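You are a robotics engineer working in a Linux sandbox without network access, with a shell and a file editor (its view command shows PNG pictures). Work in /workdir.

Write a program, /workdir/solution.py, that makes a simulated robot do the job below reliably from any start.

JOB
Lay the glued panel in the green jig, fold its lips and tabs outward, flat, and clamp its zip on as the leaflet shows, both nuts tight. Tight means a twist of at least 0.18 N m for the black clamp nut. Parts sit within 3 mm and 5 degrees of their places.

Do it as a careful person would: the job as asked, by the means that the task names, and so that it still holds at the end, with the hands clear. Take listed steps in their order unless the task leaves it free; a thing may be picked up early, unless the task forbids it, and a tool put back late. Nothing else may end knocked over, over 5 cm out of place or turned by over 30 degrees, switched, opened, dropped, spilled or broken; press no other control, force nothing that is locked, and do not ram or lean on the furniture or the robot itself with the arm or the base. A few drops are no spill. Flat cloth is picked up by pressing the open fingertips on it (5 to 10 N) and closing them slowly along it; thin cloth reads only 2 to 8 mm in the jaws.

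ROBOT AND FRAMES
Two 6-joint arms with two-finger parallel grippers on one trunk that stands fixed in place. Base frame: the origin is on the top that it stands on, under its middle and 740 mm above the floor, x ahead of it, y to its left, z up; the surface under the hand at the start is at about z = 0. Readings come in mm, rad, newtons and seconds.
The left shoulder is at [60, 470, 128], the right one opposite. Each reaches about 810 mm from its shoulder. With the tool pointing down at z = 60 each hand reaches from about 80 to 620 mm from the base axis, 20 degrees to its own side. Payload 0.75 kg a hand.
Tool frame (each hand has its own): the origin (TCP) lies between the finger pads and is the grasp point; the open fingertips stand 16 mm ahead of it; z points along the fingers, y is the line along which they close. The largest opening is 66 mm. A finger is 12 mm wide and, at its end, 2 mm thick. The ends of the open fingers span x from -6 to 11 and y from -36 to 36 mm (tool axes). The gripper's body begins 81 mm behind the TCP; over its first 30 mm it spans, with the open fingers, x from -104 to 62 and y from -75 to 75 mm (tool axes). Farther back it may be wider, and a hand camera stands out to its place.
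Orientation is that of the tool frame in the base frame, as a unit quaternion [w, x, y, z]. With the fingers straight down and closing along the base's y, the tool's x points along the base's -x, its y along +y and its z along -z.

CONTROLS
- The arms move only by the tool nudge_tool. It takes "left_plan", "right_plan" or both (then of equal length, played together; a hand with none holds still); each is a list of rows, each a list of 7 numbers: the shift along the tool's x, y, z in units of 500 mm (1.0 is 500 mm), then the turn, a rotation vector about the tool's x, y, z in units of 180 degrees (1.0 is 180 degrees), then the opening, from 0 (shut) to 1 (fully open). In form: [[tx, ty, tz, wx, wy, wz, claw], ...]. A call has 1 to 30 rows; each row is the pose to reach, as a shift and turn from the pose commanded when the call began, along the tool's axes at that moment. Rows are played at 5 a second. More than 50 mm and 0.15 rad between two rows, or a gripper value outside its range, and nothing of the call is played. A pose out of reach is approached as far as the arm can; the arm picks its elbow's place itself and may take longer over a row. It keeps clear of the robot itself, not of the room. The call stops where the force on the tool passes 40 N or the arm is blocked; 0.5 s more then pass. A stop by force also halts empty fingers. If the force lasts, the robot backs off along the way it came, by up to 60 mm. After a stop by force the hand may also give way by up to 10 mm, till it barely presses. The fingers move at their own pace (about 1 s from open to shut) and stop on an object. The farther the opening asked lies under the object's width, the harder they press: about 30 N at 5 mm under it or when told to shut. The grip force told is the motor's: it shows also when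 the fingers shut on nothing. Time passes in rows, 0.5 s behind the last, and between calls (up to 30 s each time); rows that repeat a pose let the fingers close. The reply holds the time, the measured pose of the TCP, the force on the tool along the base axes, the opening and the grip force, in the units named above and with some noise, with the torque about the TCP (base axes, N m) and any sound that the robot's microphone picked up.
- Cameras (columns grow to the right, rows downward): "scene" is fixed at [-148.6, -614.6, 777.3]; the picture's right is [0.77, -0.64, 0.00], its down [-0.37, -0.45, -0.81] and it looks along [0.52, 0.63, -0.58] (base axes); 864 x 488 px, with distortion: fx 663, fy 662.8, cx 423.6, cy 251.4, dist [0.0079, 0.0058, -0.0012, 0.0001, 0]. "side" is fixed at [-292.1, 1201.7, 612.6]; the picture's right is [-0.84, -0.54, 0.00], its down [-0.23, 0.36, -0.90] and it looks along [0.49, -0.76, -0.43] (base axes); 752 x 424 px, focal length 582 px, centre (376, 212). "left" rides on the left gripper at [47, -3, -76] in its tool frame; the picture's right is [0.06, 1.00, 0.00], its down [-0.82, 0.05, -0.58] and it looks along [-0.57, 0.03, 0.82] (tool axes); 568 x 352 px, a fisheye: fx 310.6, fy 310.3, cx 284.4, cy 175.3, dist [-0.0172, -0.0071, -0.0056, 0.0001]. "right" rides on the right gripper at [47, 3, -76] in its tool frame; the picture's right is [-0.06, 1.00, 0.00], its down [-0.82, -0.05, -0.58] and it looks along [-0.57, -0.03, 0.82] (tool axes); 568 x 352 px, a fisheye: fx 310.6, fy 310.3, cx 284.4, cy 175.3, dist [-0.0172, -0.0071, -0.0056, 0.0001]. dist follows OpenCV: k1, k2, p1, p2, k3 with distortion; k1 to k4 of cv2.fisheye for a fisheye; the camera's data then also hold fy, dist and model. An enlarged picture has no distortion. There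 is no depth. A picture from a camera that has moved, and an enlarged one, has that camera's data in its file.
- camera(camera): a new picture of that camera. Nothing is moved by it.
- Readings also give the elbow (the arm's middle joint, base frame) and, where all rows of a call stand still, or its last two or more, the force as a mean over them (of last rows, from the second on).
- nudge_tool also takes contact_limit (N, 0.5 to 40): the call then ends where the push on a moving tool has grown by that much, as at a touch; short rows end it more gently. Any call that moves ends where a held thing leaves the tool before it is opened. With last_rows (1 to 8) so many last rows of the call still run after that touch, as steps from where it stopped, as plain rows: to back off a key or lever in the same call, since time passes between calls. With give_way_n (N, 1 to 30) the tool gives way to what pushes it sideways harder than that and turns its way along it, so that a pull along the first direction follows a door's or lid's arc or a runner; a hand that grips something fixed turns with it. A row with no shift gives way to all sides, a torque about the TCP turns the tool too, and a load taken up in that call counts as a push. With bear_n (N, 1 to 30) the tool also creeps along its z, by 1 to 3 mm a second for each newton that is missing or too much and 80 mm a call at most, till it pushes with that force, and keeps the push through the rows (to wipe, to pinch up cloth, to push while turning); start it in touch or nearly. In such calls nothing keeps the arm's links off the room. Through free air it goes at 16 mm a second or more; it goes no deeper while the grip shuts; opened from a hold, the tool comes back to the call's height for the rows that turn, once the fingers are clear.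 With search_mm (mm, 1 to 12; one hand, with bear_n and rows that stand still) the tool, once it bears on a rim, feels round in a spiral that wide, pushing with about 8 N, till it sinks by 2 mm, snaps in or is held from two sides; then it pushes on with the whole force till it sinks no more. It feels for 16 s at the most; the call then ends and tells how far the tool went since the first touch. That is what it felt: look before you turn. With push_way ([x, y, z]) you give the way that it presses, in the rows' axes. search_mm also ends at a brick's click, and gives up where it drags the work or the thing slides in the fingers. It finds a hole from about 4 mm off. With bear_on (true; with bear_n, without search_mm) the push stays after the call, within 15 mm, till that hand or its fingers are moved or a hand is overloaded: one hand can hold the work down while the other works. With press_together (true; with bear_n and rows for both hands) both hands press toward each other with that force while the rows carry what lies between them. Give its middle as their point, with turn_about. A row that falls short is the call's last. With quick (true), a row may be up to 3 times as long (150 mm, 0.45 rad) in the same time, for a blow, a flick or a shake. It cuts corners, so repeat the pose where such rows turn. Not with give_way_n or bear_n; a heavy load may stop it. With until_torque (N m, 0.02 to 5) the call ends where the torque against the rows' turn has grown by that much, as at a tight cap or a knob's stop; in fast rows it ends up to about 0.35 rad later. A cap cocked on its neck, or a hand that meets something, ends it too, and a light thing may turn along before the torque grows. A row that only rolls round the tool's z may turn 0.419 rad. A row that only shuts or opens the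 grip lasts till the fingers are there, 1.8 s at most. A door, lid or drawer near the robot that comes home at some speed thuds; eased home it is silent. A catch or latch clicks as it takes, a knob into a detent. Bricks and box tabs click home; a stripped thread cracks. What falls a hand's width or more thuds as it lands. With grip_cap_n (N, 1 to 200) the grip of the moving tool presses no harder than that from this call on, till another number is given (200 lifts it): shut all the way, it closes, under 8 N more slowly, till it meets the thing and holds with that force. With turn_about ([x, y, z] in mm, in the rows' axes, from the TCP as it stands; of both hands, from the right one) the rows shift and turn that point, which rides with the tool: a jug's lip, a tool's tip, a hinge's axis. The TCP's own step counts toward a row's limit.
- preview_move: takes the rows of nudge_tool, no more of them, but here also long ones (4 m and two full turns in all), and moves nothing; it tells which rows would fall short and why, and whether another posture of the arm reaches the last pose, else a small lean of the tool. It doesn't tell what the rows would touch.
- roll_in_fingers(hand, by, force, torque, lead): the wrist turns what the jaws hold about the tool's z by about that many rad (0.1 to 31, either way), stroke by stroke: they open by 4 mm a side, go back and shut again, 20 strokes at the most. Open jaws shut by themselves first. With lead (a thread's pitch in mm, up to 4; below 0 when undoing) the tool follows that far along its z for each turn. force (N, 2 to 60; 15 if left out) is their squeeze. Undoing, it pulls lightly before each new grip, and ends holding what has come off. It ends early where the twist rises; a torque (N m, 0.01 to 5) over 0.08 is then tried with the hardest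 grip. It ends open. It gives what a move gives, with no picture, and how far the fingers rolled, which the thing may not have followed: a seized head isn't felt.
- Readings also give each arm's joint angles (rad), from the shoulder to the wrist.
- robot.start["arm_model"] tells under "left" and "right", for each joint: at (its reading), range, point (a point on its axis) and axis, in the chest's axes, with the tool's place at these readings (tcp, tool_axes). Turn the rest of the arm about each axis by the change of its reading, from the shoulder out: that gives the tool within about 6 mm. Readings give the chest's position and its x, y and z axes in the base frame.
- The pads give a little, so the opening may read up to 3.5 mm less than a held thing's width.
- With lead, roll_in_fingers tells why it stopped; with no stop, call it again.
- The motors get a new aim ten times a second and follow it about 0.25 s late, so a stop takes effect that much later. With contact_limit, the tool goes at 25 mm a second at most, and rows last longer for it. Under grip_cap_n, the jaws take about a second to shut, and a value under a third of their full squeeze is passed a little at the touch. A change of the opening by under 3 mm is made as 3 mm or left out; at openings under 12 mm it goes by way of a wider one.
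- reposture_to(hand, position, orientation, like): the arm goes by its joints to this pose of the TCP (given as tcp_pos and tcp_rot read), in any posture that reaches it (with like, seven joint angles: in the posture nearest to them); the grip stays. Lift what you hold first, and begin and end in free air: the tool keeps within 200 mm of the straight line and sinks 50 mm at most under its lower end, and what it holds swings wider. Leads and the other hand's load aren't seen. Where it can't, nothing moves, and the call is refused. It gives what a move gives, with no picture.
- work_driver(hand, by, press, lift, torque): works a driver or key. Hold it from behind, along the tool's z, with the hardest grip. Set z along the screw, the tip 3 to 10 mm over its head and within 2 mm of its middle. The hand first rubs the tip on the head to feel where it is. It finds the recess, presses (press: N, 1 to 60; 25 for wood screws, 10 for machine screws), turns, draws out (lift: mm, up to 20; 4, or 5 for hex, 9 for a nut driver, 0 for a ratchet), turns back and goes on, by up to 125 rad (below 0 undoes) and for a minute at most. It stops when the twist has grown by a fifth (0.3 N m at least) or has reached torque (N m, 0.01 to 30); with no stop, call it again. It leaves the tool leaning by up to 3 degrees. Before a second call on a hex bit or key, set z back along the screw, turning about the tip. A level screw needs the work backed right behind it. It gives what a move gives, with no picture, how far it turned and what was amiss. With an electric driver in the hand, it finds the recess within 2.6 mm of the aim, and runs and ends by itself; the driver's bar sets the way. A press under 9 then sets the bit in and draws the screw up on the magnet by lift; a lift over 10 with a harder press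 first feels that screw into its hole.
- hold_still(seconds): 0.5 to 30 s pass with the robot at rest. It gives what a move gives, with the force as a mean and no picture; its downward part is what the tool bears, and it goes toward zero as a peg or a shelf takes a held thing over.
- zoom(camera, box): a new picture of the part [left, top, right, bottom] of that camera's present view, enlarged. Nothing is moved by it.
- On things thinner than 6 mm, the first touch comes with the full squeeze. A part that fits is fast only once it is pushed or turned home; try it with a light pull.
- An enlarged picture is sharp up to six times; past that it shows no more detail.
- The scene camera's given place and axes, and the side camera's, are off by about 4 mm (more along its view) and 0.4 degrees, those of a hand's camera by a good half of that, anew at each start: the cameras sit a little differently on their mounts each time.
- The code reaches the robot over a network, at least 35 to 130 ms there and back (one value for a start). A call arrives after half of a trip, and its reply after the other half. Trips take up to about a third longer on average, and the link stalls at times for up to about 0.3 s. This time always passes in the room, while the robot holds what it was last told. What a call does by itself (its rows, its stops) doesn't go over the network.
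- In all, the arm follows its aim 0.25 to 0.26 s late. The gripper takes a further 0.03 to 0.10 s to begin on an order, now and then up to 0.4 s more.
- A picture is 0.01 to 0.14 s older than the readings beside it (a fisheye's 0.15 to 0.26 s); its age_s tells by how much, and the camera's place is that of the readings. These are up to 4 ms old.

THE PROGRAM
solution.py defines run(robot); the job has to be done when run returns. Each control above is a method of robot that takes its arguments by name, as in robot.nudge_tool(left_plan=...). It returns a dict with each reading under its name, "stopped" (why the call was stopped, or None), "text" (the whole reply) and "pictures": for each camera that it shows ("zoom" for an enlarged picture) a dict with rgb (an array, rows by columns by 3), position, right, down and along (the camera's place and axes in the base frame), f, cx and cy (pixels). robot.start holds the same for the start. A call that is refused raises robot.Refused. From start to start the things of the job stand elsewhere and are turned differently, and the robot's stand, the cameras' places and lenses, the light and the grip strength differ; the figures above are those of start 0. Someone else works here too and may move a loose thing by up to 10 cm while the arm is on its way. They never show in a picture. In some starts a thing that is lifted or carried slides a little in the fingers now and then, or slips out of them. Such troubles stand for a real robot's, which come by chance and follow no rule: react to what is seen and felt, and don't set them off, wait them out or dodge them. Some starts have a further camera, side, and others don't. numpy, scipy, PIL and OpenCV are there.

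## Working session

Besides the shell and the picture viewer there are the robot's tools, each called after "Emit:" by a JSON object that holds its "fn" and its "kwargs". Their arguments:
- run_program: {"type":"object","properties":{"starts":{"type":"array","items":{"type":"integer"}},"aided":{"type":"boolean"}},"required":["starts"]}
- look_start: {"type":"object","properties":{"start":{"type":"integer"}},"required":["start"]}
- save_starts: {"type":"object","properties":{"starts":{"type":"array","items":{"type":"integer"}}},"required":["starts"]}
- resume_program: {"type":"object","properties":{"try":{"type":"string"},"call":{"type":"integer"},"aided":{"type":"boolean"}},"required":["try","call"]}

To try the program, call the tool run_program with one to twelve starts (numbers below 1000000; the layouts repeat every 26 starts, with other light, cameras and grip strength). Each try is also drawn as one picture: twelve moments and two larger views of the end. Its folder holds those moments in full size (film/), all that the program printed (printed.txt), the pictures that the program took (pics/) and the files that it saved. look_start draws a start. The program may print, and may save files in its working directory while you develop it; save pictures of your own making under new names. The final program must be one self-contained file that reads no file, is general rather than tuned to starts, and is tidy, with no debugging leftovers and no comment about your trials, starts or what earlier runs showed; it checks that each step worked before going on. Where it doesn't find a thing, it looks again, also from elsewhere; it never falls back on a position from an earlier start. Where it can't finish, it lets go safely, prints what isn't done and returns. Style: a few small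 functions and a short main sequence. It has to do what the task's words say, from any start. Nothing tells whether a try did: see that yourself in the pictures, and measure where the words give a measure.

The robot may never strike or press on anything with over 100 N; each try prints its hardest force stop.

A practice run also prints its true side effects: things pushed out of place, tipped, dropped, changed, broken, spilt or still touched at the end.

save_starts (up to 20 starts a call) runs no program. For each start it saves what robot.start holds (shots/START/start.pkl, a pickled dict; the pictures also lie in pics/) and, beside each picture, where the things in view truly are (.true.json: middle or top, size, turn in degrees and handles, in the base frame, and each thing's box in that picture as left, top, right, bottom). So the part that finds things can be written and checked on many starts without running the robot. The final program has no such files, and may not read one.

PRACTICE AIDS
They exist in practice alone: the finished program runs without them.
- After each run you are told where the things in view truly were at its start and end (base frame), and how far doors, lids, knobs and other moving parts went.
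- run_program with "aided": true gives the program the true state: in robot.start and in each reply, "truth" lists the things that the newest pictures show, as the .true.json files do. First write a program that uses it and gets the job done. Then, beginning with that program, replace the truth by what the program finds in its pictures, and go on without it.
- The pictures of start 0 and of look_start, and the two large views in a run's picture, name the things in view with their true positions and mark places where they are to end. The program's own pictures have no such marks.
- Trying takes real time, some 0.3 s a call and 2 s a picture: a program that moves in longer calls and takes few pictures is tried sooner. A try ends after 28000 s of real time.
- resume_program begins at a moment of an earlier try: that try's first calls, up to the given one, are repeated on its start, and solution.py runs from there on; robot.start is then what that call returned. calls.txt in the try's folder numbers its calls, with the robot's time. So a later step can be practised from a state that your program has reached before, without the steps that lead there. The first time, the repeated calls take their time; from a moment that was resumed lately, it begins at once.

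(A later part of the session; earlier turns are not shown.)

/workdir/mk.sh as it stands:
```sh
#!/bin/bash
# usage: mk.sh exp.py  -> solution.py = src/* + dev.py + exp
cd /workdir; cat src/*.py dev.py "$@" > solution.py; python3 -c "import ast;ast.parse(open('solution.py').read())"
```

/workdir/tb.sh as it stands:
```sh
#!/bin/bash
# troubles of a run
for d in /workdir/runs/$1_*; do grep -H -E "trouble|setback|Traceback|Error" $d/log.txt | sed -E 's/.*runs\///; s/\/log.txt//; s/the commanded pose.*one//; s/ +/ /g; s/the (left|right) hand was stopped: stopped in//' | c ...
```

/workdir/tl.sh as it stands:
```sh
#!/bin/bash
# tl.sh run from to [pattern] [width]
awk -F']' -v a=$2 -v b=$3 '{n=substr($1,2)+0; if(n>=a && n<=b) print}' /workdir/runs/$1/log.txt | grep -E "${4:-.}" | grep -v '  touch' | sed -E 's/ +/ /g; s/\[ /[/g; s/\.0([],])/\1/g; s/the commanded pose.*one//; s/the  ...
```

```bash
cd /workdir; for r in 071; do for d in runs/${r}_start*; do echo -n "$(basename $d) "; grep -E '\] fold ' $d/log.txt | head -4 | sed -E 's/ +/ /g; s/\[ /[/g; s/^\[[0-9]+\] fold//' | awk '{printf "%s | ", $0}' | sed -E 's/\.0([],])/\1/g'; grep -c 'lie flat' $d/log.txt; done; done; ./tb.sh 071; ./tl.sh 071_start140 36 100 'trouble|grip|lifted|lowered|released|seated|in hand' 200;  ./tl.sh 071_start146 36 100 'trouble|grip|lifted|lowered|released|seated|in hand' 200
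```

```text
071_start117  [3.12 -0.09 0.92] [1.5 -3.4 11.3] [68, 68, 68, -0] |  [1.64 0.38 1.01] [2.5 -2.4 13.6] [68, -0, 68, -0] |  [3.06 0.06 0.6 ] [-0.8 1.9 7.1] [-0, -0, 68, -0] |  [3.61 -0.64 1.34] [-5.8 8.5 5.7] [-0, -0, -0, -0] | 0
071_start118  [3.08 -0.04 2.16] [1.2 -0.5 12. ] [68, 68, 68, -0] |  [2.58 -1.24 2.09] [0. 0.3 13.1] [68, -0, 68, -0] |  [2.71 -0.91 1.99] [1.4 -1.9 12.4] [-0, -0, 68, -0] |  [2.39 1.04 1.9 ] [4.6 -5.1 15.1] [-0, -0, -0, -0] | 0
071_start119  [1.47 -2.24 3.02] [-2.3 0.2 12.7] [68, 68, 68, -0] |  [2.12 0.76 2.81] [2.2 -0.1 11.3] [68, -0, 68, -0] |  [1.67 0.65 3.41] [-1.5 -0.6 14. ] [-0, -0, 68, -0] |  [3.53 1.44 2.5 ] [2. -2.4 15.6] [-0, -0, -0, -0] | 0
071_start120  [2.37 0.43 2.59] [3.5 -4. 15.6] [68, 68, 68, -0] |  [2.53 -0.76 2.61] [-2.6 6.2 9.1] [68, -0, 68, -0] |  [1.25 -0.26 3.03] [1.2 -2.1 13.5] [-0, -0, 68, -0] |  [2.54 -1.35 2.33] [4. -4.8 17.1] [-0, -0, -0, -0] | 0
071_start121  [0.64 0.74 2.02] [-6. 3.7 16.2] [68, 64.2, 68, -0] |  [0.87 -0.71 2.12] [1.6 0.2 14.4] [68, -0, 68, -0] |  [2.25 -1.15 2. ] [0.2 0.3 18.5] [-0, -0, 68, -0] |  [3. 0.2 1.99] [2.2 -2.3 14.7] [-0, -0, -0, -0] | 0
071_start122  [4.02 -0.4 1.14] [-3.8 3. 7.5] [68, 68, 68, -0] |  [3.1 1.3 0.9] [2.4 -1.3 11. ] [68, -0, 68, -0] |  [2.49 0.06 0.7 ] [-2. 1.2 13.4] [-0, -0, 68, -0] |  [1.39 -1.86 1.1 ] [4.5 -4.4 12.2] [-0, -0, -0, -0] | 0
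071_start130  [3.27 -0.04 1.54] [-2.5 0. 9.7] [68, 68, 68, -0] |  [1.07 0.14 1.64] [1. 1. 10.6] [68, -0, 68, -0] |  [1.42 -1.15 1.05] [1. -0.6 17.5] [-0, -0, 68, -0] |  [2.19 0.87 2.05] [1.2 -1.2 18. ] [-0, -0, -0, -0] | 0
071_start138  [0.89 1.43 1.62] [-4. 1.7 21. ] [68, 68, 68, -0] |  [3.07 0.73 1.84] [0.6 -0.4 15.2] [68, -0, 68, -0] |  [3.14 -1.07 1.96] [-0.1 -1.7 18.7] [-0, -0, 68, -0] |  [0.97 0.77 1.58] [-2.8 2.1 10.6] [-0, -0, -0, -0] | 0
071_start140  [2.51 0.64 2.85] [-2.8 0.9 13.8] [68, 68, 68, -0] |  [0.69 0.14 2.79] [0.4 1.1 16.4] [68, -0, 68, -0] |  [2.03 -0.46 2.9 ] [0. -0.3 15.9] [-0, -0, 68, -0] |  [2.32 -1. 2.59] [0.6 -1. 11.6] [-0, -0, -0, -0] | 0
071_start146  [3.88 0.94 2.99] [-0.1 -1.6 15.3] [68, 68, 68, -0] |  [-0.01 -0.33 3.18] [1.9 -3. 18.4] [68, -0, 68, -0] |  [1.72 0.07 3.18] [-0.6 -0.7 17.4] [-0, -0, 68, -0] |  [1.59 0.24 2.83] [0. 1.4 13.4] [-0, -0, -0, -0] | 0
071_start162  [2. -0.21 2.08] [-0.6 -1.5 16.4] [68, 68, 68, -0] |  [1.88 -0.6 1.8 ] [1.2 -1.7 14.5] [68, -0, 68, -0] |  [3.57 -0.39 1.82] [-1.4 1. 12.8] [-0, -0, 68, -0] |  [1.63 0.22 1.76] [3.6 -6.1 11.6] [-0, -0, -0, -0] | 0
071_start41  [3.29 -0.47 3.44] [-3. 1.7 11.9] [68, 68, 68, -0] |  [1.04 -0.1 3.27] [3.4 -3.2 16.5] [68, -0, 68, -0] |  [2.62 0.12 3.29] [-1.2 1.7 16. ] [-0, -0, 68, -0] |  [3.82 -0.15 2.85] [2.3 -2.6 12.5] [-0, -0, -0, -0] | 0
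071_start146:[45] trouble  row 8 (left hand): the held thing left the tool; 18.6 TRUE [330.0, 406.0, 15.0] y-86.0 t0 [14.0, 15.0]
[40] grip 33.7 5.5 TRUE [300, 476, 15] y-82.0 t0 [14, 16]
[41] lifted 33.7 TRUE [300, 475, 33] y-82.0 t0 [32, 34]
[43] in hand 0.0 0.2 29/40 e2/13 s0.02 [3.86 -52.5 10.93 -127.25 -127.25 0.07] in jig [-26.47 1.8 45.96 0.2 -0.64 0.23] TRUE [259, 167, 47] y-90.0 t1 [45, 49]
[51] in hand 0.6538461538461539 0.1 31/40 e4/13 s0.00 [3.55 -52.4 10.2 127.31 126.91 -0.11] in jig [-30.85 -0.81 37.24 -0.09 -0.22 0.22] TRUE [254, 165, 38] y-90.0 t0 [37, 39]
[59] lowered [-29.26 -2.32 25.62 -0.77 -0.52 0.18] [0.7 -0.4 5.4] TRUE [256, 163, 27] y-90.0 t3 [20, 33]
[60] released TRUE [256, 163, 26] y-89.0 t3 [20, 33]
[65] seated? panel [1.09 -2.32 5.87 -3.18 -0.57 0.44] TRUE [256, 163, 26] y-89.0 t3 [20, 33]
[75] grip 33.3 7.5 TRUE [258, 161, 27] y-88.0 t3 [21, 34]
[76] lifted 33.3 TRUE [259, 159, 45] y-88.0 t4 [37, 53]
[78] in hand 0.7307692307692308 3.5 33/40 e6/13 s0.01 [4.69 -52.39 11.7 127.8 125.19 1.26] in jig [-26.79 -1.59 44.8 -1.78 -0.3 1.51] TRUE [258, 162, 47] y-88.0 t1 [44, 49]
[83] in hand 0.6923076923076923 0.1 32/40 e5/13 s-0.01 [4.3 -52.43 11.56 128.08 125.2 0.54] in jig [-30.45 -0.32 35.3 0.14 -0.12 0.14] TRUE [255, 163, 37] y-90.0 t1 [34, 41]
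[89] lowered [-30.61 -0.47 24.52 -0.19 -0.14 -0.07] [-2.3 5.2 -3.6] TRUE [255, 163, 27] y-90.0 t1 [25, 29]
[90] released TRUE [255, 165, 21] y-90.0 t0 [20, 21]
[95] seated? panel [0.4 0.05 0.35 -0.03 -0.44 0.11] TRUE [255, 165, 21] y-90.0 t0 [20, 21]
[44] grip 33.4 6.0 TRUE [330, 406, 15] y-87.0 t0 [14, 16]
[45] trouble  row 8 (left hand): the held thing left the tool;  18.6 TRUE [330, 406, 15] y-86.0 t0 [14, 15]
[58] grip 33.4 5.7 TRUE [329, 406, 15] y-86.0 t0 [14, 16]
[59] lifted 33.4 TRUE [328, 406, 35] y-86.0 t0 [34, 36]
[61] in hand 0.7022727272727273 0.1 24/31 e5/11 s0.00 [32.63 -52.3 10.16 127.25 127.25 -0.33] in jig [-30.1 0.43 44.87 0.63 -0.25 0.11] TRUE [305, 117, 45] y-90.0 t0 [44, 47]
[69] in hand 0.8795454545454545 0.4 27/31 e10/11 s-0.02 [31.89 -52.34 10.54 127.29 127.01 -1.4 ] in jig [-30.27 -0.69 33.68 0.55 -0.72 0.25] TRUE [305, 116, 34] y-90.0 t0 [33, 36]
[72] in hand 0.9090909090909091 0.1 30/33 e10/11 s-0.01 [31.51 -52.35 10.74 127.29 126.97 -1.75] in jig [-30.3 0.04 34.39 0.41 -0.16 -0.03] TRUE [305, 118, 35] y-90.0 t1 [33, 37]
[80] lowered [-30.18 -1.09 25.69 -0.6 -0.13 0.34] [-0.6 0.8 0.7] TRUE [305, 116, 28] y-90.0 t1 [25, 30]
[81] released TRUE [305, 116, 21] y-90.0 t0 [20, 21]
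[86] seated? panel [-0.21 0.49 0.3 0.01 -0.45 0.04] TRUE [305, 116, 21] y-90.0 t0 [20, 21]
```

```bash
cd /workdir; rm -rf bak/src_071; cp -r src bak/src_071; ./mk.sh e3.py
```

```text
(no output)
```

Emit:
{"fn": "run_program", "kwargs": {"starts": [163,164,165,166,167,168,169,170,171,172,173,174], "aided": true}}

```text
start 163: the program ran to its end; ended at 769 s after 448 calls; force stops 0; side effects: none; picture: runs/072_start163/film.png
truly, at the start (base frame, mm): glued purse panel middle [244.0, 433.0, 15.0], turned -91.0 degrees; black zip middle [224.0, -87.0, 17.0], turned -9.0 degrees; white stiffener frame middle [214.0, -152.0, 15.0], turned -9.0 degrees; red press pad middle [438.0, 115.0, 17.0], turned -90.0 degrees; press bar middle [502.0, 115.0, 18.0], turned -90.0 degrees; black clamp nut middle [433.0, 462.0, 8.0], turned 174.0 degrees; black clamp nut middle [416.0, 315.0, 8.0], turned -116.0 degrees; zip rest middle [219.0, -119.0, 7.0], turned -99.0 degrees; second end tab middle [274.0, 347.0, 18.0], turned to 68.0 degrees (shut 0.0, open 110.0); upper window lip middle [281.0, 432.0, 19.0], turned to 68.0 degrees (shut 0.0, open 110.0); lower window lip middle [268.0, 432.0, 19.0], turned to 68.0 degrees (shut 0.0, open 110.0); bar rest middle [470.0, 115.0, 7.0], turned -90.0 degrees; panel rest middle [244.0, 433.0, 7.0], turned -91.0 degrees; first end tab middle [275.0, 518.0, 18.0], turned to 68.0 degrees (shut 0.0, open 110.0); leaflet middle [637.0, 83.0, 133.0], turned -91.0 degrees; slotted plate middle [370.0, -365.0, 17.0], turned 0.0 degrees
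truly, at the end (base frame, mm): glued purse panel middle [304.0, 114.0, 21.0], turned -90.0 degrees; black zip middle [336.0, 114.0, 25.0], turned -90.0 degrees; white stiffener frame middle [335.0, 114.0, 24.0], turned -90.0 degrees; red press pad middle [336.0, 114.0, 28.0], turned -90.0 degrees; press bar middle [335.0, 114.0, 36.0], turned -90.0 degrees; black clamp nut middle [335.0, -20.0, 47.0], turned -158.0 degrees; black clamp nut middle [336.0, 250.0, 47.0], turned -147.0 degrees; panel rest middle [244.0, 433.0, 7.0], turned -91.0 degrees; letter e type middle [388.0, -467.0, 20.0], turned -90.0 degrees; letter r type middle [388.0, -511.0, 20.0], turned 90.0 degrees; slotted plate middle [370.0, -365.0, 17.0], turned 0.0 degrees; letter t type middle [442.0, -489.0, 20.0], turned -90.0 degrees; plate rest middle [370.0, -365.0, 7.0], turned -90.0 degrees; letter m type middle [442.0, -533.0, 20.0], turned -90.0 degrees; type board middle [415.0, -555.0, 5.0], turned -90.0 degrees; leaflet middle [609.0, -555.0, 133.0], turned -90.0 degrees
truly, parts that move: second end tab turns from 0 (shut) to 110 (open) degrees: 68 at the start, -0 to 68 on the way, -0 at the end; upper window lip turns from 0 (shut) to 110 (open) degrees: 68 at the start, -0 to 68 on the way, -0 at the end; lower window lip turns from 0 (shut) to 110 (open) degrees: 68 at the start, -0 to 68 on the way, -0 at the end; first end tab turns from 0 (shut) to 110 (open) degrees: 68 at the start, -0 to 68 on the way, -0 at the end

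start 164: the program ran to its end; ended at 766 s after 428 calls; force stops 0; side effects: none; picture: runs/072_start164/film.png
truly, at the start (base frame, mm): glued purse panel middle [287.0, 515.0, 15.0], turned -101.0 degrees; black zip middle [397.0, -34.0, 17.0], turned -19.0 degrees; white stiffener frame middle [375.0, -96.0, 15.0], turned -19.0 degrees; red press pad middle [438.0, 215.0, 17.0], turned -90.0 degrees; press bar middle [502.0, 215.0, 18.0], turned -90.0 degrees; black clamp nut middle [479.0, 526.0, 8.0], turned 110.0 degrees; black clamp nut middle [248.0, 236.0, 8.0], turned -157.0 degrees; letter m type middle [442.0, -433.0, 20.0], turned -90.0 degrees; letter r type middle [388.0, -411.0, 20.0], turned 90.0 degrees; type board middle [415.0, -455.0, 5.0], turned -90.0 degrees; letter t type middle [442.0, -389.0, 20.0], turned -90.0 degrees; letter e type middle [388.0, -367.0, 20.0], turned -90.0 degrees; leaflet middle [609.0, -455.0, 133.0], turned -90.0 degrees; slotted plate middle [370.0, -265.0, 17.0], turned 0.0 degrees; plate rest middle [370.0, -265.0, 7.0], turned -90.0 degrees; lower window lip middle [311.0, 511.0, 19.0], turned to 68.0 degrees (shut 0.0, open 110.0)
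truly, at the end (base frame, mm): glued purse panel middle [304.0, 214.0, 21.0], turned -90.0 degrees; black zip middle [335.0, 216.0, 25.0], turned -90.0 degrees; white stiffener frame middle [335.0, 214.0, 24.0], turned -90.0 degrees; red press pad middle [335.0, 214.0, 28.0], turned -90.0 degrees; press bar middle [335.0, 216.0, 36.0], turned -90.0 degrees; black clamp nut middle [336.0, 350.0, 47.0], turned -50.0 degrees; black clamp nut middle [336.0, 80.0, 47.0], turned -154.0 degrees; panel rest middle [287.0, 515.0, 7.0], turned -101.0 degrees; letter r type middle [388.0, -411.0, 20.0], turned 90.0 degrees; letter e type middle [388.0, -367.0, 20.0], turned -90.0 degrees; type board middle [415.0, -455.0, 5.0], turned -90.0 degrees; letter m type middle [442.0, -433.0, 20.0], turned -90.0 degrees; letter t type middle [442.0, -389.0, 20.0], turned -90.0 degrees; slotted plate middle [370.0, -265.0, 17.0], turned 0.0 degrees; plate rest middle [370.0, -265.0, 7.0], turned -90.0 degrees; lower window lip middle [327.0, 214.0, 22.0], turned to -0.0 degrees (shut 0.0, open 110.0)
truly, parts that move: lower window lip turns from 0 (shut) to 110 (open) degrees: 68 at the start, -0 to 68 on the way, -0 at the end; upper window lip turns from 0 (shut) to 110 (open) degrees: 68 at the start, -0 to 68 on the way, -0 at the end; second end tab turns from 0 (shut) to 110 (open) degrees: 68 at the start, -0 to 68 on the way, -0 at the end; first end tab turns from 0 (shut) to 110 (open) degrees: 68 at the start, -0 to 68 on the way, -0 at the end

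start 165: the program ran to its end; ended at 770 s after 437 calls; force stops 0; side effects: none; picture: runs/072_start165/film.png
truly, at the start (base frame, mm): glued purse panel middle [311.0, 412.0, 15.0], turned -90.0 degrees; black zip middle [287.0, -105.0, 17.0], turned -15.0 degrees; white stiffener frame middle [270.0, -169.0, 15.0], turned -15.0 degrees; red press pad middle [430.0, 105.0, 17.0], turned -92.0 degrees; press bar middle [494.0, 103.0, 18.0], turned -92.0 degrees; black clamp nut middle [470.0, 441.0, 8.0], turned -74.0 degrees; black clamp nut middle [102.0, 273.0, 8.0], turned 130.0 degrees; letter e type middle [388.0, -467.0, 20.0], turned -90.0 degrees; letter r type middle [388.0, -511.0, 20.0], turned 90.0 degrees; letter t type middle [442.0, -489.0, 20.0], turned -90.0 degrees; letter m type middle [442.0, -533.0, 20.0], turned -90.0 degrees; slotted plate middle [370.0, -365.0, 17.0], turned 0.0 degrees; type board middle [415.0, -555.0, 5.0], turned -90.0 degrees; plate rest middle [370.0, -365.0, 7.0], turned -90.0 degrees; leaflet middle [609.0, -555.0, 133.0], turned -90.0 degrees; lower window lip middle [335.0, 413.0, 19.0], turned to 68.0 degrees (shut 0.0, open 110.0)
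truly, at the end (base frame, mm): glued purse panel middle [305.0, 114.0, 21.0], turned -90.0 degrees; black zip middle [336.0, 114.0, 25.0], turned -90.0 degrees; white stiffener frame middle [336.0, 115.0, 24.0], turned -90.0 degrees; red press pad middle [335.0, 114.0, 28.0], turned -90.0 degrees; press bar middle [336.0, 114.0, 36.0], turned -90.0 degrees; black clamp nut middle [335.0, 250.0, 47.0], turned -103.0 degrees; black clamp nut middle [335.0, -20.0, 47.0], turned 116.0 degrees; panel rest middle [311.0, 412.0, 7.0], turned -90.0 degrees; letter e type middle [388.0, -467.0, 20.0], turned -90.0 degrees; letter r type middle [388.0, -511.0, 20.0], turned 90.0 degrees; slotted plate middle [370.0, -365.0, 17.0], turned 0.0 degrees; plate rest middle [370.0, -365.0, 7.0], turned -90.0 degrees; letter t type middle [442.0, -489.0, 20.0], turned -90.0 degrees; letter m type middle [442.0, -533.0, 20.0], turned -90.0 degrees; type board middle [415.0, -555.0, 5.0], turned -90.0 degrees; leaflet middle [609.0, -555.0, 133.0], turned -90.0 degrees
truly, parts that move: lower window lip turns from 0 (shut) to 110 (open) degrees: 68 at the start, -0 to 68 on the way, -0 at the end; upper window lip turns from 0 (shut) to 110 (open) degrees: 68 at the start, -0 to 68 on the way, -0 at the end; second end tab turns from 0 (shut) to 110 (open) degrees: 68 at the start, -0 to 68 on the way, -0 at the end; first end tab turns from 0 (shut) to 110 (open) degrees: 68 at the start, -0 to 68 on the way, -0 at the end

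start 166: the program ran to its end; ended at 821 s after 472 calls; force stops 0; side effects: none; picture: runs/072_start166/film.png
truly, at the start (base frame, mm): glued purse panel middle [299.0, 475.0, 15.0], turned -82.0 degrees; black zip middle [196.0, -60.0, 17.0], turned -9.0 degrees; white stiffener frame middle [185.0, -125.0, 15.0], turned -9.0 degrees; red press pad middle [376.0, 145.0, 17.0], turned -90.0 degrees; press bar middle [440.0, 145.0, 18.0], turned -90.0 degrees; black clamp nut middle [177.0, 357.0, 8.0], turned 15.0 degrees; black clamp nut middle [497.0, 444.0, 8.0], turned 108.0 degrees; letter m type middle [392.0, -483.0, 20.0], turned -90.0 degrees; letter t type middle [392.0, -439.0, 20.0], turned -90.0 degrees; letter r type middle [338.0, -461.0, 20.0], turned 90.0 degrees; leaflet middle [559.0, -505.0, 133.0], turned -90.0 degrees; letter e type middle [338.0, -417.0, 20.0], turned -90.0 degrees; type board middle [365.0, -505.0, 5.0], turned -90.0 degrees; slotted plate middle [320.0, -315.0, 17.0], turned 0.0 degrees; plate rest middle [320.0, -315.0, 7.0], turned -90.0 degrees; upper window lip middle [335.0, 481.0, 19.0], turned to 68.0 degrees (shut 0.0, open 110.0)
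truly, at the end (base frame, mm): glued purse panel middle [254.0, 165.0, 21.0], turned -90.0 degrees; black zip middle [285.0, 164.0, 25.0], turned -90.0 degrees; white stiffener frame middle [285.0, 165.0, 24.0], turned -90.0 degrees; red press pad middle [286.0, 164.0, 28.0], turned -90.0 degrees; press bar middle [286.0, 164.0, 36.0], turned -90.0 degrees; black clamp nut middle [285.0, 30.0, 47.0], turned -74.0 degrees; black clamp nut middle [285.0, 300.0, 47.0], turned -84.0 degrees; letter r type middle [338.0, -461.0, 20.0], turned 90.0 degrees; panel rest middle [299.0, 475.0, 7.0], turned -82.0 degrees; letter e type middle [338.0, -417.0, 20.0], turned -90.0 degrees; letter m type middle [392.0, -483.0, 20.0], turned -90.0 degrees; letter t type middle [392.0, -439.0, 20.0], turned -90.0 degrees; type board middle [365.0, -505.0, 5.0], turned -90.0 degrees; slotted plate middle [320.0, -315.0, 17.0], turned 0.0 degrees; plate rest middle [320.0, -315.0, 7.0], turned -90.0 degrees; leaflet middle [559.0, -505.0, 133.0], turned -90.0 degrees
truly, parts that move: upper window lip turns from 0 (shut) to 110 (open) degrees: 68 at the start, -0 to 68 on the way, -0 at the end; lower window lip turns from 0 (shut) to 110 (open) degrees: 68 at the start, -0 to 68 on the way, -0 at the end; second end tab turns from 0 (shut) to 110 (open) degrees: 68 at the start, -0 to 68 on the way, 0 at the end; first end tab turns from 0 (shut) to 110 (open) degrees: 68 at the start, -0 to 68 on the way, -0 at the end

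start 167: the program ran to its end; ended at 839 s after 489 calls; force stops 0; side effects: none; picture: runs/072_start167/film.png
truly, at the start (base frame, mm): glued purse panel middle [269.0, 402.0, 15.0], turned -95.0 degrees; black zip middle [369.0, -97.0, 17.0], turned -1.0 degrees; white stiffener frame middle [367.0, -163.0, 15.0], turned -1.0 degrees; red press pad middle [432.0, 113.0, 17.0], turned -86.0 degrees; press bar middle [495.0, 118.0, 18.0], turned -86.0 degrees; black clamp nut middle [383.0, 353.0, 8.0], turned -92.0 degrees; black clamp nut middle [433.0, 264.0, 8.0], turned -112.0 degrees; upper window lip middle [306.0, 399.0, 19.0], turned to 68.0 degrees (shut 0.0, open 110.0); lower window lip middle [293.0, 400.0, 19.0], turned to 68.0 degrees (shut 0.0, open 110.0); zip rest middle [368.0, -130.0, 7.0], turned -91.0 degrees; second end tab middle [293.0, 314.0, 18.0], turned to 68.0 degrees (shut 0.0, open 110.0); first end tab middle [306.0, 485.0, 18.0], turned to 68.0 degrees (shut 0.0, open 110.0); panel rest middle [269.0, 402.0, 7.0], turned -95.0 degrees; bar rest middle [463.0, 115.0, 7.0], turned -86.0 degrees; leaflet middle [639.0, 154.0, 133.0], turned -89.0 degrees; slotted plate middle [370.0, -365.0, 17.0], turned 0.0 degrees
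truly, at the end (base frame, mm): glued purse panel middle [304.0, 115.0, 21.0], turned -90.0 degrees; black zip middle [335.0, 115.0, 25.0], turned -90.0 degrees; white stiffener frame middle [335.0, 114.0, 24.0], turned 90.0 degrees; red press pad middle [335.0, 115.0, 28.0], turned -90.0 degrees; press bar middle [336.0, 114.0, 36.0], turned -90.0 degrees; black clamp nut middle [335.0, 250.0, 47.0], turned -148.0 degrees; black clamp nut middle [336.0, -20.0, 47.0], turned -111.0 degrees; letter e type middle [388.0, -467.0, 20.0], turned -90.0 degrees; letter r type middle [388.0, -511.0, 20.0], turned 90.0 degrees; panel rest middle [269.0, 402.0, 7.0], turned -95.0 degrees; slotted plate middle [370.0, -365.0, 17.0], turned 0.0 degrees; letter t type middle [442.0, -489.0, 20.0], turned -90.0 degrees; plate rest middle [370.0, -365.0, 7.0], turned -90.0 degrees; letter m type middle [442.0, -533.0, 20.0], turned -90.0 degrees; type board middle [415.0, -555.0, 5.0], turned -90.0 degrees; leaflet middle [609.0, -555.0, 133.0], turned -90.0 degrees
truly, parts that move: upper window lip turns from 0 (shut) to 110 (open) degrees: 68 at the start, -0 to 68 on the way, -0 at the end; lower window lip turns from 0 (shut) to 110 (open) degrees: 68 at the start, -0 to 68 on the way, -0 at the end; second end tab turns from 0 (shut) to 110 (open) degrees: 68 at the start, -0 to 68 on the way, -0 at the end; first end tab turns from 0 (shut) to 110 (open) degrees: 68 at the start, -0 to 68 on the way, -0 at the end

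start 168: the program ran to its end; ended at 770 s after 447 calls; force stops 0; side effects: none; picture: runs/072_start168/film.png
truly, at the start (base frame, mm): glued purse panel middle [262.0, 402.0, 15.0], turned -81.0 degrees; black zip middle [270.0, -143.0, 17.0], turned -25.0 degrees; white stiffener frame middle [241.0, -202.0, 15.0], turned -25.0 degrees; red press pad middle [431.0, 112.0, 17.0], turned -89.0 degrees; press bar middle [495.0, 114.0, 18.0], turned -89.0 degrees; black clamp nut middle [432.0, 309.0, 8.0], turned -48.0 degrees; black clamp nut middle [522.0, 421.0, 8.0], turned 77.0 degrees; letter e type middle [388.0, -467.0, 20.0], turned -90.0 degrees; letter r type middle [388.0, -511.0, 20.0], turned 90.0 degrees; letter t type middle [442.0, -489.0, 20.0], turned -90.0 degrees; letter m type middle [442.0, -533.0, 20.0], turned -90.0 degrees; type board middle [415.0, -555.0, 5.0], turned -90.0 degrees; slotted plate middle [370.0, -365.0, 17.0], turned 0.0 degrees; plate rest middle [370.0, -365.0, 7.0], turned -90.0 degrees; upper window lip middle [298.0, 407.0, 19.0], turned to 68.0 degrees (shut 0.0, open 110.0); lower window lip middle [285.0, 405.0, 19.0], turned to 68.0 degrees (shut 0.0, open 110.0)
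truly, at the end (base frame, mm): glued purse panel middle [304.0, 116.0, 21.0], turned -90.0 degrees; black zip middle [336.0, 115.0, 25.0], turned -90.0 degrees; white stiffener frame middle [335.0, 115.0, 24.0], turned -90.0 degrees; red press pad middle [336.0, 114.0, 28.0], turned -90.0 degrees; press bar middle [335.0, 115.0, 36.0], turned -90.0 degrees; black clamp nut middle [336.0, -20.0, 47.0], turned 1.0 degrees; black clamp nut middle [336.0, 250.0, 47.0], turned 12.0 degrees; letter e type middle [388.0, -467.0, 20.0], turned -90.0 degrees; panel rest middle [262.0, 402.0, 7.0], turned -81.0 degrees; letter r type middle [388.0, -511.0, 20.0], turned 90.0 degrees; slotted plate middle [370.0, -365.0, 17.0], turned 0.0 degrees; plate rest middle [370.0, -365.0, 7.0], turned -90.0 degrees; letter t type middle [442.0, -489.0, 20.0], turned -90.0 degrees; letter m type middle [442.0, -533.0, 20.0], turned -90.0 degrees; type board middle [415.0, -555.0, 5.0], turned -90.0 degrees; leaflet middle [609.0, -555.0, 133.0], turned -90.0 degrees
truly, parts that move: upper window lip turns from 0 (shut) to 110 (open) degrees: 68 at the start, -0 to 68 on the way, -0 at the end; lower window lip turns from 0 (shut) to 110 (open) degrees: 68 at the start, -0 to 68 on the way, -0 at the end; second end tab turns from 0 (shut) to 110 (open) degrees: 68 at the start, -0 to 68 on the way, -0 at the end; first end tab turns from 0 (shut) to 110 (open) degrees: 68 at the start, -0 to 68 on the way, -0 at the end

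start 169: the program ran to its end; ended at 768 s after 447 calls; force stops 0; side effects: none; picture: runs/072_start169/film.png
truly, at the start (base frame, mm): glued purse panel middle [262.0, 396.0, 15.0], turned -81.0 degrees; black zip middle [360.0, -141.0, 17.0], turned -4.0 degrees; white stiffener frame middle [355.0, -207.0, 15.0], turned -4.0 degrees; red press pad middle [436.0, 108.0, 17.0], turned -91.0 degrees; press bar middle [500.0, 107.0, 18.0], turned -91.0 degrees; black clamp nut middle [382.0, 466.0, 8.0], turned -14.0 degrees; black clamp nut middle [451.0, 340.0, 8.0], turned 118.0 degrees; zip rest middle [358.0, -174.0, 7.0], turned -94.0 degrees; bar rest middle [468.0, 107.0, 7.0], turned -91.0 degrees; second end tab middle [306.0, 315.0, 18.0], turned to 68.0 degrees (shut 0.0, open 110.0); upper window lip middle [299.0, 401.0, 19.0], turned to 68.0 degrees (shut 0.0, open 110.0); lower window lip middle [286.0, 399.0, 19.0], turned to 68.0 degrees (shut 0.0, open 110.0); leaflet middle [638.0, 122.0, 133.0], turned -88.0 degrees; panel rest middle [262.0, 396.0, 7.0], turned -81.0 degrees; slotted plate middle [370.0, -365.0, 17.0], turned 0.0 degrees; plate rest middle [370.0, -365.0, 7.0], turned -90.0 degrees
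truly, at the end (base frame, mm): glued purse panel middle [306.0, 114.0, 21.0], turned -90.0 degrees; black zip middle [336.0, 115.0, 25.0], turned -90.0 degrees; white stiffener frame middle [336.0, 114.0, 24.0], turned -90.0 degrees; red press pad middle [336.0, 114.0, 28.0], turned -90.0 degrees; press bar middle [335.0, 114.0, 36.0], turned -90.0 degrees; black clamp nut middle [336.0, 250.0, 47.0], turned -84.0 degrees; black clamp nut middle [336.0, -20.0, 47.0], turned 109.0 degrees; letter e type middle [388.0, -467.0, 20.0], turned -90.0 degrees; panel rest middle [262.0, 396.0, 7.0], turned -81.0 degrees; letter r type middle [388.0, -511.0, 20.0], turned 90.0 degrees; slotted plate middle [370.0, -365.0, 17.0], turned 0.0 degrees; letter t type middle [442.0, -489.0, 20.0], turned -90.0 degrees; plate rest middle [370.0, -365.0, 7.0], turned -90.0 degrees; letter m type middle [442.0, -533.0, 20.0], turned -90.0 degrees; type board middle [415.0, -555.0, 5.0], turned -90.0 degrees; leaflet middle [609.0, -555.0, 133.0], turned -90.0 degrees
truly, parts that move: second end tab turns from 0 (shut) to 110 (open) degrees: 68 at the start, -0 to 68 on the way, -0 at the end; upper window lip turns from 0 (shut) to 110 (open) degrees: 68 at the start, 0 to 68 on the way, -0 at the end; lower window lip turns from 0 (shut) to 110 (open) degrees: 68 at the start, -0 to 68 on the way, -0 at the end; first end tab turns from 0 (shut) to 110 (open) degrees: 68 at the start, -0 to 68 on the way, -0 at the end

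start 170: the program ran to its end; ended at 822 s after 432 calls; force stops 0; side effects: none; picture: runs/072_start170/film.png
truly, at the start (base frame, mm): glued purse panel middle [236.0, 408.0, 15.0], turned -91.0 degrees; black zip middle [239.0, -131.0, 17.0], turned 7.0 degrees; white stiffener frame middle [247.0, -196.0, 15.0], turned 7.0 degrees; red press pad middle [430.0, 137.0, 17.0], turned -94.0 degrees; press bar middle [494.0, 132.0, 18.0], turned -94.0 degrees; black clamp nut middle [542.0, 424.0, 8.0], turned -76.0 degrees; black clamp nut middle [481.0, 444.0, 8.0], turned 104.0 degrees; letter e type middle [388.0, -467.0, 20.0], turned -90.0 degrees; letter r type middle [388.0, -511.0, 20.0], turned 90.0 degrees; letter t type middle [442.0, -489.0, 20.0], turned -90.0 degrees; letter m type middle [442.0, -533.0, 20.0], turned -90.0 degrees; slotted plate middle [370.0, -365.0, 17.0], turned 0.0 degrees; type board middle [415.0, -555.0, 5.0], turned -90.0 degrees; plate rest middle [370.0, -365.0, 7.0], turned -90.0 degrees; leaflet middle [609.0, -555.0, 133.0], turned -90.0 degrees; upper window lip middle [273.0, 407.0, 19.0], turned to 68.0 degrees (shut 0.0, open 110.0)
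truly, at the end (base frame, mm): glued purse panel middle [305.0, 115.0, 21.0], turned -91.0 degrees; black zip middle [336.0, 114.0, 25.0], turned -90.0 degrees; white stiffener frame middle [337.0, 115.0, 24.0], turned 90.0 degrees; red press pad middle [336.0, 114.0, 28.0], turned -90.0 degrees; press bar middle [335.0, 114.0, 36.0], turned -90.0 degrees; black clamp nut middle [336.0, 250.0, 47.0], turned 84.0 degrees; black clamp nut middle [336.0, -20.0, 47.0], turned 94.0 degrees; panel rest middle [236.0, 408.0, 7.0], turned -91.0 degrees; letter e type middle [388.0, -467.0, 20.0], turned -90.0 degrees; letter r type middle [388.0, -511.0, 20.0], turned 90.0 degrees; slotted plate middle [370.0, -365.0, 17.0], turned 0.0 degrees; plate rest middle [370.0, -365.0, 7.0], turned -90.0 degrees; letter t type middle [442.0, -489.0, 20.0], turned -90.0 degrees; letter m type middle [442.0, -533.0, 20.0], turned -90.0 degrees; type board middle [415.0, -555.0, 5.0], turned -90.0 degrees; leaflet middle [609.0, -555.0, 133.0], turned -90.0 degrees
truly, parts that move: upper window lip turns from 0 (shut) to 110 (open) degrees: 68 at the start, -0 to 68 on the way, -0 at the end; lower window lip turns from 0 (shut) to 110 (open) degrees: 68 at the start, -0 to 68 on the way, -0 at the end; second end tab turns from 0 (shut) to 110 (open) degrees: 68 at the start, -0 to 68 on the way, -0 at the end; first end tab turns from 0 (shut) to 110 (open) degrees: 68 at the start, -0 to 68 on the way, -0 at the end

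start 171: the program ran to its end; ended at 799 s after 465 calls; force stops 0; side effects: none; picture: runs/072_start171/film.png
truly, at the start (base frame, mm): glued purse panel middle [287.0, 427.0, 15.0], turned -84.0 degrees; black zip middle [263.0, -145.0, 17.0], turned 10.0 degrees; white stiffener frame middle [275.0, -210.0, 15.0], turned 10.0 degrees; red press pad middle [429.0, 95.0, 17.0], turned -88.0 degrees; press bar middle [493.0, 98.0, 18.0], turned -88.0 degrees; black clamp nut middle [403.0, 345.0, 8.0], turned -91.0 degrees; black clamp nut middle [568.0, 457.0, 8.0], turned 107.0 degrees; letter e type middle [388.0, -467.0, 20.0], turned -90.0 degrees; letter r type middle [388.0, -511.0, 20.0], turned 90.0 degrees; letter t type middle [442.0, -489.0, 20.0], turned -90.0 degrees; letter m type middle [442.0, -533.0, 20.0], turned -90.0 degrees; slotted plate middle [370.0, -365.0, 17.0], turned 0.0 degrees; type board middle [415.0, -555.0, 5.0], turned -90.0 degrees; plate rest middle [370.0, -365.0, 7.0], turned -90.0 degrees; upper window lip middle [324.0, 431.0, 19.0], turned to 68.0 degrees (shut 0.0, open 110.0); lower window lip middle [311.0, 429.0, 19.0], turned to 68.0 degrees (shut 0.0, open 110.0)
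truly, at the end (base frame, mm): glued purse panel middle [305.0, 114.0, 21.0], turned -90.0 degrees; black zip middle [335.0, 114.0, 25.0], turned -90.0 degrees; white stiffener frame middle [334.0, 113.0, 24.0], turned 90.0 degrees; red press pad middle [335.0, 114.0, 28.0], turned -90.0 degrees; press bar middle [336.0, 114.0, 36.0], turned -90.0 degrees; black clamp nut middle [335.0, 250.0, 47.0], turned -160.0 degrees; black clamp nut middle [336.0, -20.0, 47.0], turned 138.0 degrees; panel rest middle [287.0, 427.0, 7.0], turned -84.0 degrees; letter e type middle [388.0, -467.0, 20.0], turned -90.0 degrees; letter r type middle [388.0, -511.0, 20.0], turned 90.0 degrees; slotted plate middle [370.0, -365.0, 17.0], turned 0.0 degrees; plate rest middle [370.0, -365.0, 7.0], turned -90.0 degrees; letter t type middle [442.0, -489.0, 20.0], turned -90.0 degrees; letter m type middle [442.0, -533.0, 20.0], turned -90.0 degrees; type board middle [415.0, -555.0, 5.0], turned -90.0 degrees; leaflet middle [609.0, -555.0, 133.0], turned -90.0 degrees
truly, parts that move: upper window lip turns from 0 (shut) to 110 (open) degrees: 68 at the start, -0 to 68 on the way, -0 at the end; lower window lip turns from 0 (shut) to 110 (open) degrees: 68 at the start, -0 to 68 on the way, -0 at the end; first end tab turns from 0 (shut) to 110 (open) degrees: 68 at the start, -0 to 68 on the way, -0 at the end; second end tab turns from 0 (shut) to 110 (open) degrees: 68 at the start, -0 to 68 on the way, -0 at the end

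start 172: the program ran to its end; ended at 768 s after 413 calls; force stops 0; side effects: none; picture: runs/072_start172/film.png
truly, at the start (base frame, mm): glued purse panel middle [329.0, 406.0, 15.0], turned -87.0 degrees; black zip middle [345.0, -126.0, 17.0], turned -16.0 degrees; white stiffener frame middle [326.0, -189.0, 15.0], turned -16.0 degrees; red press pad middle [426.0, 97.0, 17.0], turned -89.0 degrees; press bar middle [490.0, 98.0, 18.0], turned -89.0 degrees; black clamp nut middle [489.0, 318.0, 8.0], turned -174.0 degrees; black clamp nut middle [469.0, 396.0, 8.0], turned 141.0 degrees; letter e type middle [388.0, -467.0, 20.0], turned -90.0 degrees; letter r type middle [388.0, -511.0, 20.0], turned 90.0 degrees; letter t type middle [442.0, -489.0, 20.0], turned -90.0 degrees; letter m type middle [442.0, -533.0, 20.0], turned -90.0 degrees; slotted plate middle [370.0, -365.0, 17.0], turned 0.0 degrees; type board middle [415.0, -555.0, 5.0], turned -90.0 degrees; plate rest middle [370.0, -365.0, 7.0], turned -90.0 degrees; leaflet middle [609.0, -555.0, 133.0], turned -90.0 degrees; lower window lip middle [353.0, 407.0, 19.0], turned to 68.0 degrees (shut 0.0, open 110.0)
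truly, at the end (base frame, mm): glued purse panel middle [305.0, 116.0, 21.0], turned -90.0 degrees; black zip middle [335.0, 116.0, 25.0], turned -90.0 degrees; white stiffener frame middle [335.0, 114.0, 24.0], turned -90.0 degrees; red press pad middle [336.0, 114.0, 28.0], turned -90.0 degrees; press bar middle [335.0, 115.0, 36.0], turned -90.0 degrees; black clamp nut middle [335.0, -20.0, 47.0], turned -139.0 degrees; black clamp nut middle [336.0, 250.0, 47.0], turned -60.0 degrees; letter e type middle [388.0, -467.0, 20.0], turned -90.0 degrees; panel rest middle [329.0, 406.0, 7.0], turned -87.0 degrees; letter r type middle [388.0, -511.0, 20.0], turned 90.0 degrees; slotted plate middle [370.0, -365.0, 17.0], turned 0.0 degrees; plate rest middle [370.0, -365.0, 7.0], turned -90.0 degrees; letter t type middle [442.0, -489.0, 20.0], turned -90.0 degrees; letter m type middle [442.0, -533.0, 20.0], turned -90.0 degrees; type board middle [415.0, -555.0, 5.0], turned -90.0 degrees; leaflet middle [609.0, -555.0, 133.0], turned -90.0 degrees
truly, parts that move: lower window lip turns from 0 (shut) to 110 (open) degrees: 68 at the start, -0 to 68 on the way, -0 at the end; upper window lip turns from 0 (shut) to 110 (open) degrees: 68 at the start, -0 to 68 on the way, -0 at the end; second end tab turns from 0 (shut) to 110 (open) degrees: 68 at the start, -0 to 68 on the way, -0 at the end; first end tab turns from 0 (shut) to 110 (open) degrees: 68 at the start, -0 to 68 on the way, -0 at the end

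start 173: the program ran to its end; ended at 739 s after 406 calls; force stops 0; side effects: none; picture: runs/072_start173/film.png
truly, at the start (base frame, mm): glued purse panel middle [251.0, 453.0, 15.0], turned -88.0 degrees; black zip middle [413.0, -71.0, 17.0], turned -13.0 degrees; white stiffener frame middle [398.0, -136.0, 15.0], turned -13.0 degrees; red press pad middle [438.0, 165.0, 17.0], turned -90.0 degrees; press bar middle [502.0, 165.0, 18.0], turned -90.0 degrees; black clamp nut middle [430.0, 356.0, 8.0], turned -73.0 degrees; black clamp nut middle [382.0, 415.0, 8.0], turned -16.0 degrees; letter r type middle [388.0, -461.0, 20.0], turned 90.0 degrees; letter m type middle [442.0, -483.0, 20.0], turned -90.0 degrees; letter e type middle [388.0, -417.0, 20.0], turned -90.0 degrees; letter t type middle [442.0, -439.0, 20.0], turned -90.0 degrees; type board middle [415.0, -505.0, 5.0], turned -90.0 degrees; leaflet middle [609.0, -505.0, 133.0], turned -90.0 degrees; slotted plate middle [370.0, -315.0, 17.0], turned 0.0 degrees; plate rest middle [370.0, -315.0, 7.0], turned -90.0 degrees; upper window lip middle [288.0, 454.0, 19.0], turned to 68.0 degrees (shut 0.0, open 110.0)
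truly, at the end (base frame, mm): glued purse panel middle [305.0, 164.0, 21.0], turned -90.0 degrees; black zip middle [335.0, 166.0, 25.0], turned -90.0 degrees; white stiffener frame middle [335.0, 164.0, 24.0], turned -90.0 degrees; red press pad middle [336.0, 164.0, 28.0], turned -90.0 degrees; press bar middle [335.0, 164.0, 36.0], turned -90.0 degrees; black clamp nut middle [336.0, 300.0, 47.0], turned -124.0 degrees; black clamp nut middle [335.0, 30.0, 47.0], turned -148.0 degrees; panel rest middle [251.0, 453.0, 7.0], turned -88.0 degrees; letter r type middle [388.0, -461.0, 20.0], turned 90.0 degrees; letter e type middle [388.0, -417.0, 20.0], turned -90.0 degrees; type board middle [415.0, -505.0, 5.0], turned -90.0 degrees; letter m type middle [442.0, -483.0, 20.0], turned -90.0 degrees; letter t type middle [442.0, -439.0, 20.0], turned -90.0 degrees; slotted plate middle [370.0, -315.0, 17.0], turned 0.0 degrees; plate rest middle [370.0, -315.0, 7.0], turned -90.0 degrees; leaflet middle [609.0, -505.0, 133.0], turned -90.0 degrees
truly, parts that move: upper window lip turns from 0 (shut) to 110 (open) degrees: 68 at the start, -0 to 68 on the way, -0 at the end; lower window lip turns from 0 (shut) to 110 (open) degrees: 68 at the start, -0 to 68 on the way, -0 at the end; second end tab turns from 0 (shut) to 110 (open) degrees: 68 at the start, -0 to 68 on the way, -0 at the end; first end tab turns from 0 (shut) to 110 (open) degrees: 68 at the start, -0 to 68 on the way, -0 at the end

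start 174: the program ran to its end; ended at 745 s after 428 calls; force stops 0; side effects: none; picture: runs/072_start174/film.png
truly, at the start (base frame, mm): glued purse panel middle [343.0, 412.0, 15.0], turned -91.0 degrees; black zip middle [360.0, -105.0, 17.0], turned -3.0 degrees; white stiffener frame middle [357.0, -170.0, 15.0], turned -3.0 degrees; red press pad middle [433.0, 105.0, 17.0], turned -87.0 degrees; press bar middle [497.0, 109.0, 18.0], turned -87.0 degrees; black clamp nut middle [462.0, 460.0, 8.0], turned -143.0 degrees; black clamp nut middle [513.0, 479.0, 8.0], turned 178.0 degrees; zip rest middle [358.0, -137.0, 7.0], turned -93.0 degrees; bar rest middle [465.0, 107.0, 7.0], turned -87.0 degrees; lower window lip middle [367.0, 412.0, 19.0], turned to 68.0 degrees (shut 0.0, open 110.0); upper window lip middle [380.0, 412.0, 19.0], turned to 68.0 degrees (shut 0.0, open 110.0); first end tab middle [375.0, 498.0, 18.0], turned to 68.0 degrees (shut 0.0, open 110.0); panel rest middle [343.0, 412.0, 7.0], turned -91.0 degrees; leaflet middle [641.0, 139.0, 133.0], turned -89.0 degrees; slotted plate middle [370.0, -365.0, 17.0], turned 0.0 degrees; plate rest middle [370.0, -365.0, 7.0], turned -90.0 degrees
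truly, at the end (base frame, mm): glued purse panel middle [305.0, 114.0, 21.0], turned -90.0 degrees; black zip middle [335.0, 114.0, 25.0], turned -90.0 degrees; white stiffener frame middle [335.0, 114.0, 24.0], turned 90.0 degrees; red press pad middle [335.0, 114.0, 28.0], turned -90.0 degrees; press bar middle [336.0, 115.0, 36.0], turned -90.0 degrees; black clamp nut middle [336.0, 250.0, 47.0], turned 132.0 degrees; black clamp nut middle [336.0, -20.0, 47.0], turned 70.0 degrees; letter e type middle [388.0, -467.0, 20.0], turned -90.0 degrees; letter r type middle [388.0, -511.0, 20.0], turned 90.0 degrees; panel rest middle [343.0, 412.0, 7.0], turned -91.0 degrees; slotted plate middle [370.0, -365.0, 17.0], turned 0.0 degrees; plate rest middle [370.0, -365.0, 7.0], turned -90.0 degrees; letter t type middle [442.0, -489.0, 20.0], turned -90.0 degrees; letter m type middle [442.0, -533.0, 20.0], turned -90.0 degrees; type board middle [415.0, -555.0, 5.0], turned -90.0 degrees; leaflet middle [609.0, -555.0, 133.0], turned -90.0 degrees
truly, parts that move: lower window lip turns from 0 (shut) to 110 (open) degrees: 68 at the start, -0 to 68 on the way, -0 at the end; upper window lip turns from 0 (shut) to 110 (open) degrees: 68 at the start, 0 to 68 on the way, -0 at the end; first end tab turns from 0 (shut) to 110 (open) degrees: 68 at the start, -0 to 68 on the way, -0 at the end; second end tab turns from 0 (shut) to 110 (open) degrees: 68 at the start, -0 to 68 on the way, -0 at the end
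```

```bash
cd /workdir; cat fm.py; python3 fm.py 072; ./tb.sh 072
```

```text
import pickle,sys,glob,numpy as np
for d in sorted(glob.glob(f'runs/{sys.argv[1]}*')):
    try: R=pickle.load(open(d+'/rec.pkl','rb'))
    except Exception as e: print(d,'no rec'); continue
    ck={}
    for l in open(d+'/log.txt'):
        if 'checkpoint' in l: ck[l.split('checkpoint ')[1].strip()]=int(l[1:l.index(']')])
    a=ck.get('lay the frame')
    if not a: continue
    out=[];last=None
    for n,(k,kw,r) in enumerate(R['calls'],1):
        for t in r.get('truth',[]):
            if t['name']=='white stiffener frame' and n>=a:
                c=(t['centre'][0],t['centre'][1],t['yaw'])
                if c!=last: out.append(f'{n}:{c[0]:.0f},{c[1]:.0f},{c[2]:.0f}'); last=c
    print(d[5:], 'pad',ck.get('lay the pad'),'bar',ck.get('lay the bar'),' '.join(out[:14]), '... end', out[-1] if out else None)
072_start163 pad 220 bar 266 185:334,114,-90 259:335,114,-90 260:334,114,-90 261:335,114,-90 ... end 261:335,114,-90
072_start164 pad 218 bar 254 187:335,214,-90 ... end 187:335,214,-90
072_start165 pad 212 bar 255 176:336,115,-90 ... end 176:336,115,-90
072_start166 pad 192 bar 231 152:285,165,-90 ... end 152:285,165,-90
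072_start167 pad 273 bar 318 240:335,114,90 ... end 240:335,114,90
072_start168 pad 240 bar 283 202:335,115,-90 ... end 202:335,115,-90
072_start169 pad 213 bar 262 168:336,114,-90 ... end 168:336,114,-90
072_start170 pad 218 bar 258 190:337,115,90 ... end 190:337,115,90
072_start171 pad 230 bar 275 200:335,114,90 270:334,113,90 ... end 270:334,113,90
072_start172 pad 201 bar 242 166:335,114,-90 ... end 166:335,114,-90
072_start173 pad 203 bar 245 173:335,164,-90 ... end 173:335,164,-90
072_start174 pad 204 bar 252 170:335,114,90 ... end 170:335,114,90
072_start163:[41] trouble  row 7 (left hand): the held thing left the tool; 11.0 TRUE [256.0, 420.0, 15.0] y-89.0 t0 [14.0, 15.0]
072_start163:[278] trouble the nut is no longer where it was 41.0 TRUE [457.0, 373.0, 8.0] y-107.0 t0 [0.0, 15.0]
072_start166:[377] trouble the nut doesn't go over the stud 27.0 TRUE [288.0, 26.0, 59.0] y25.0 t36 [45.0, 74.0]
```

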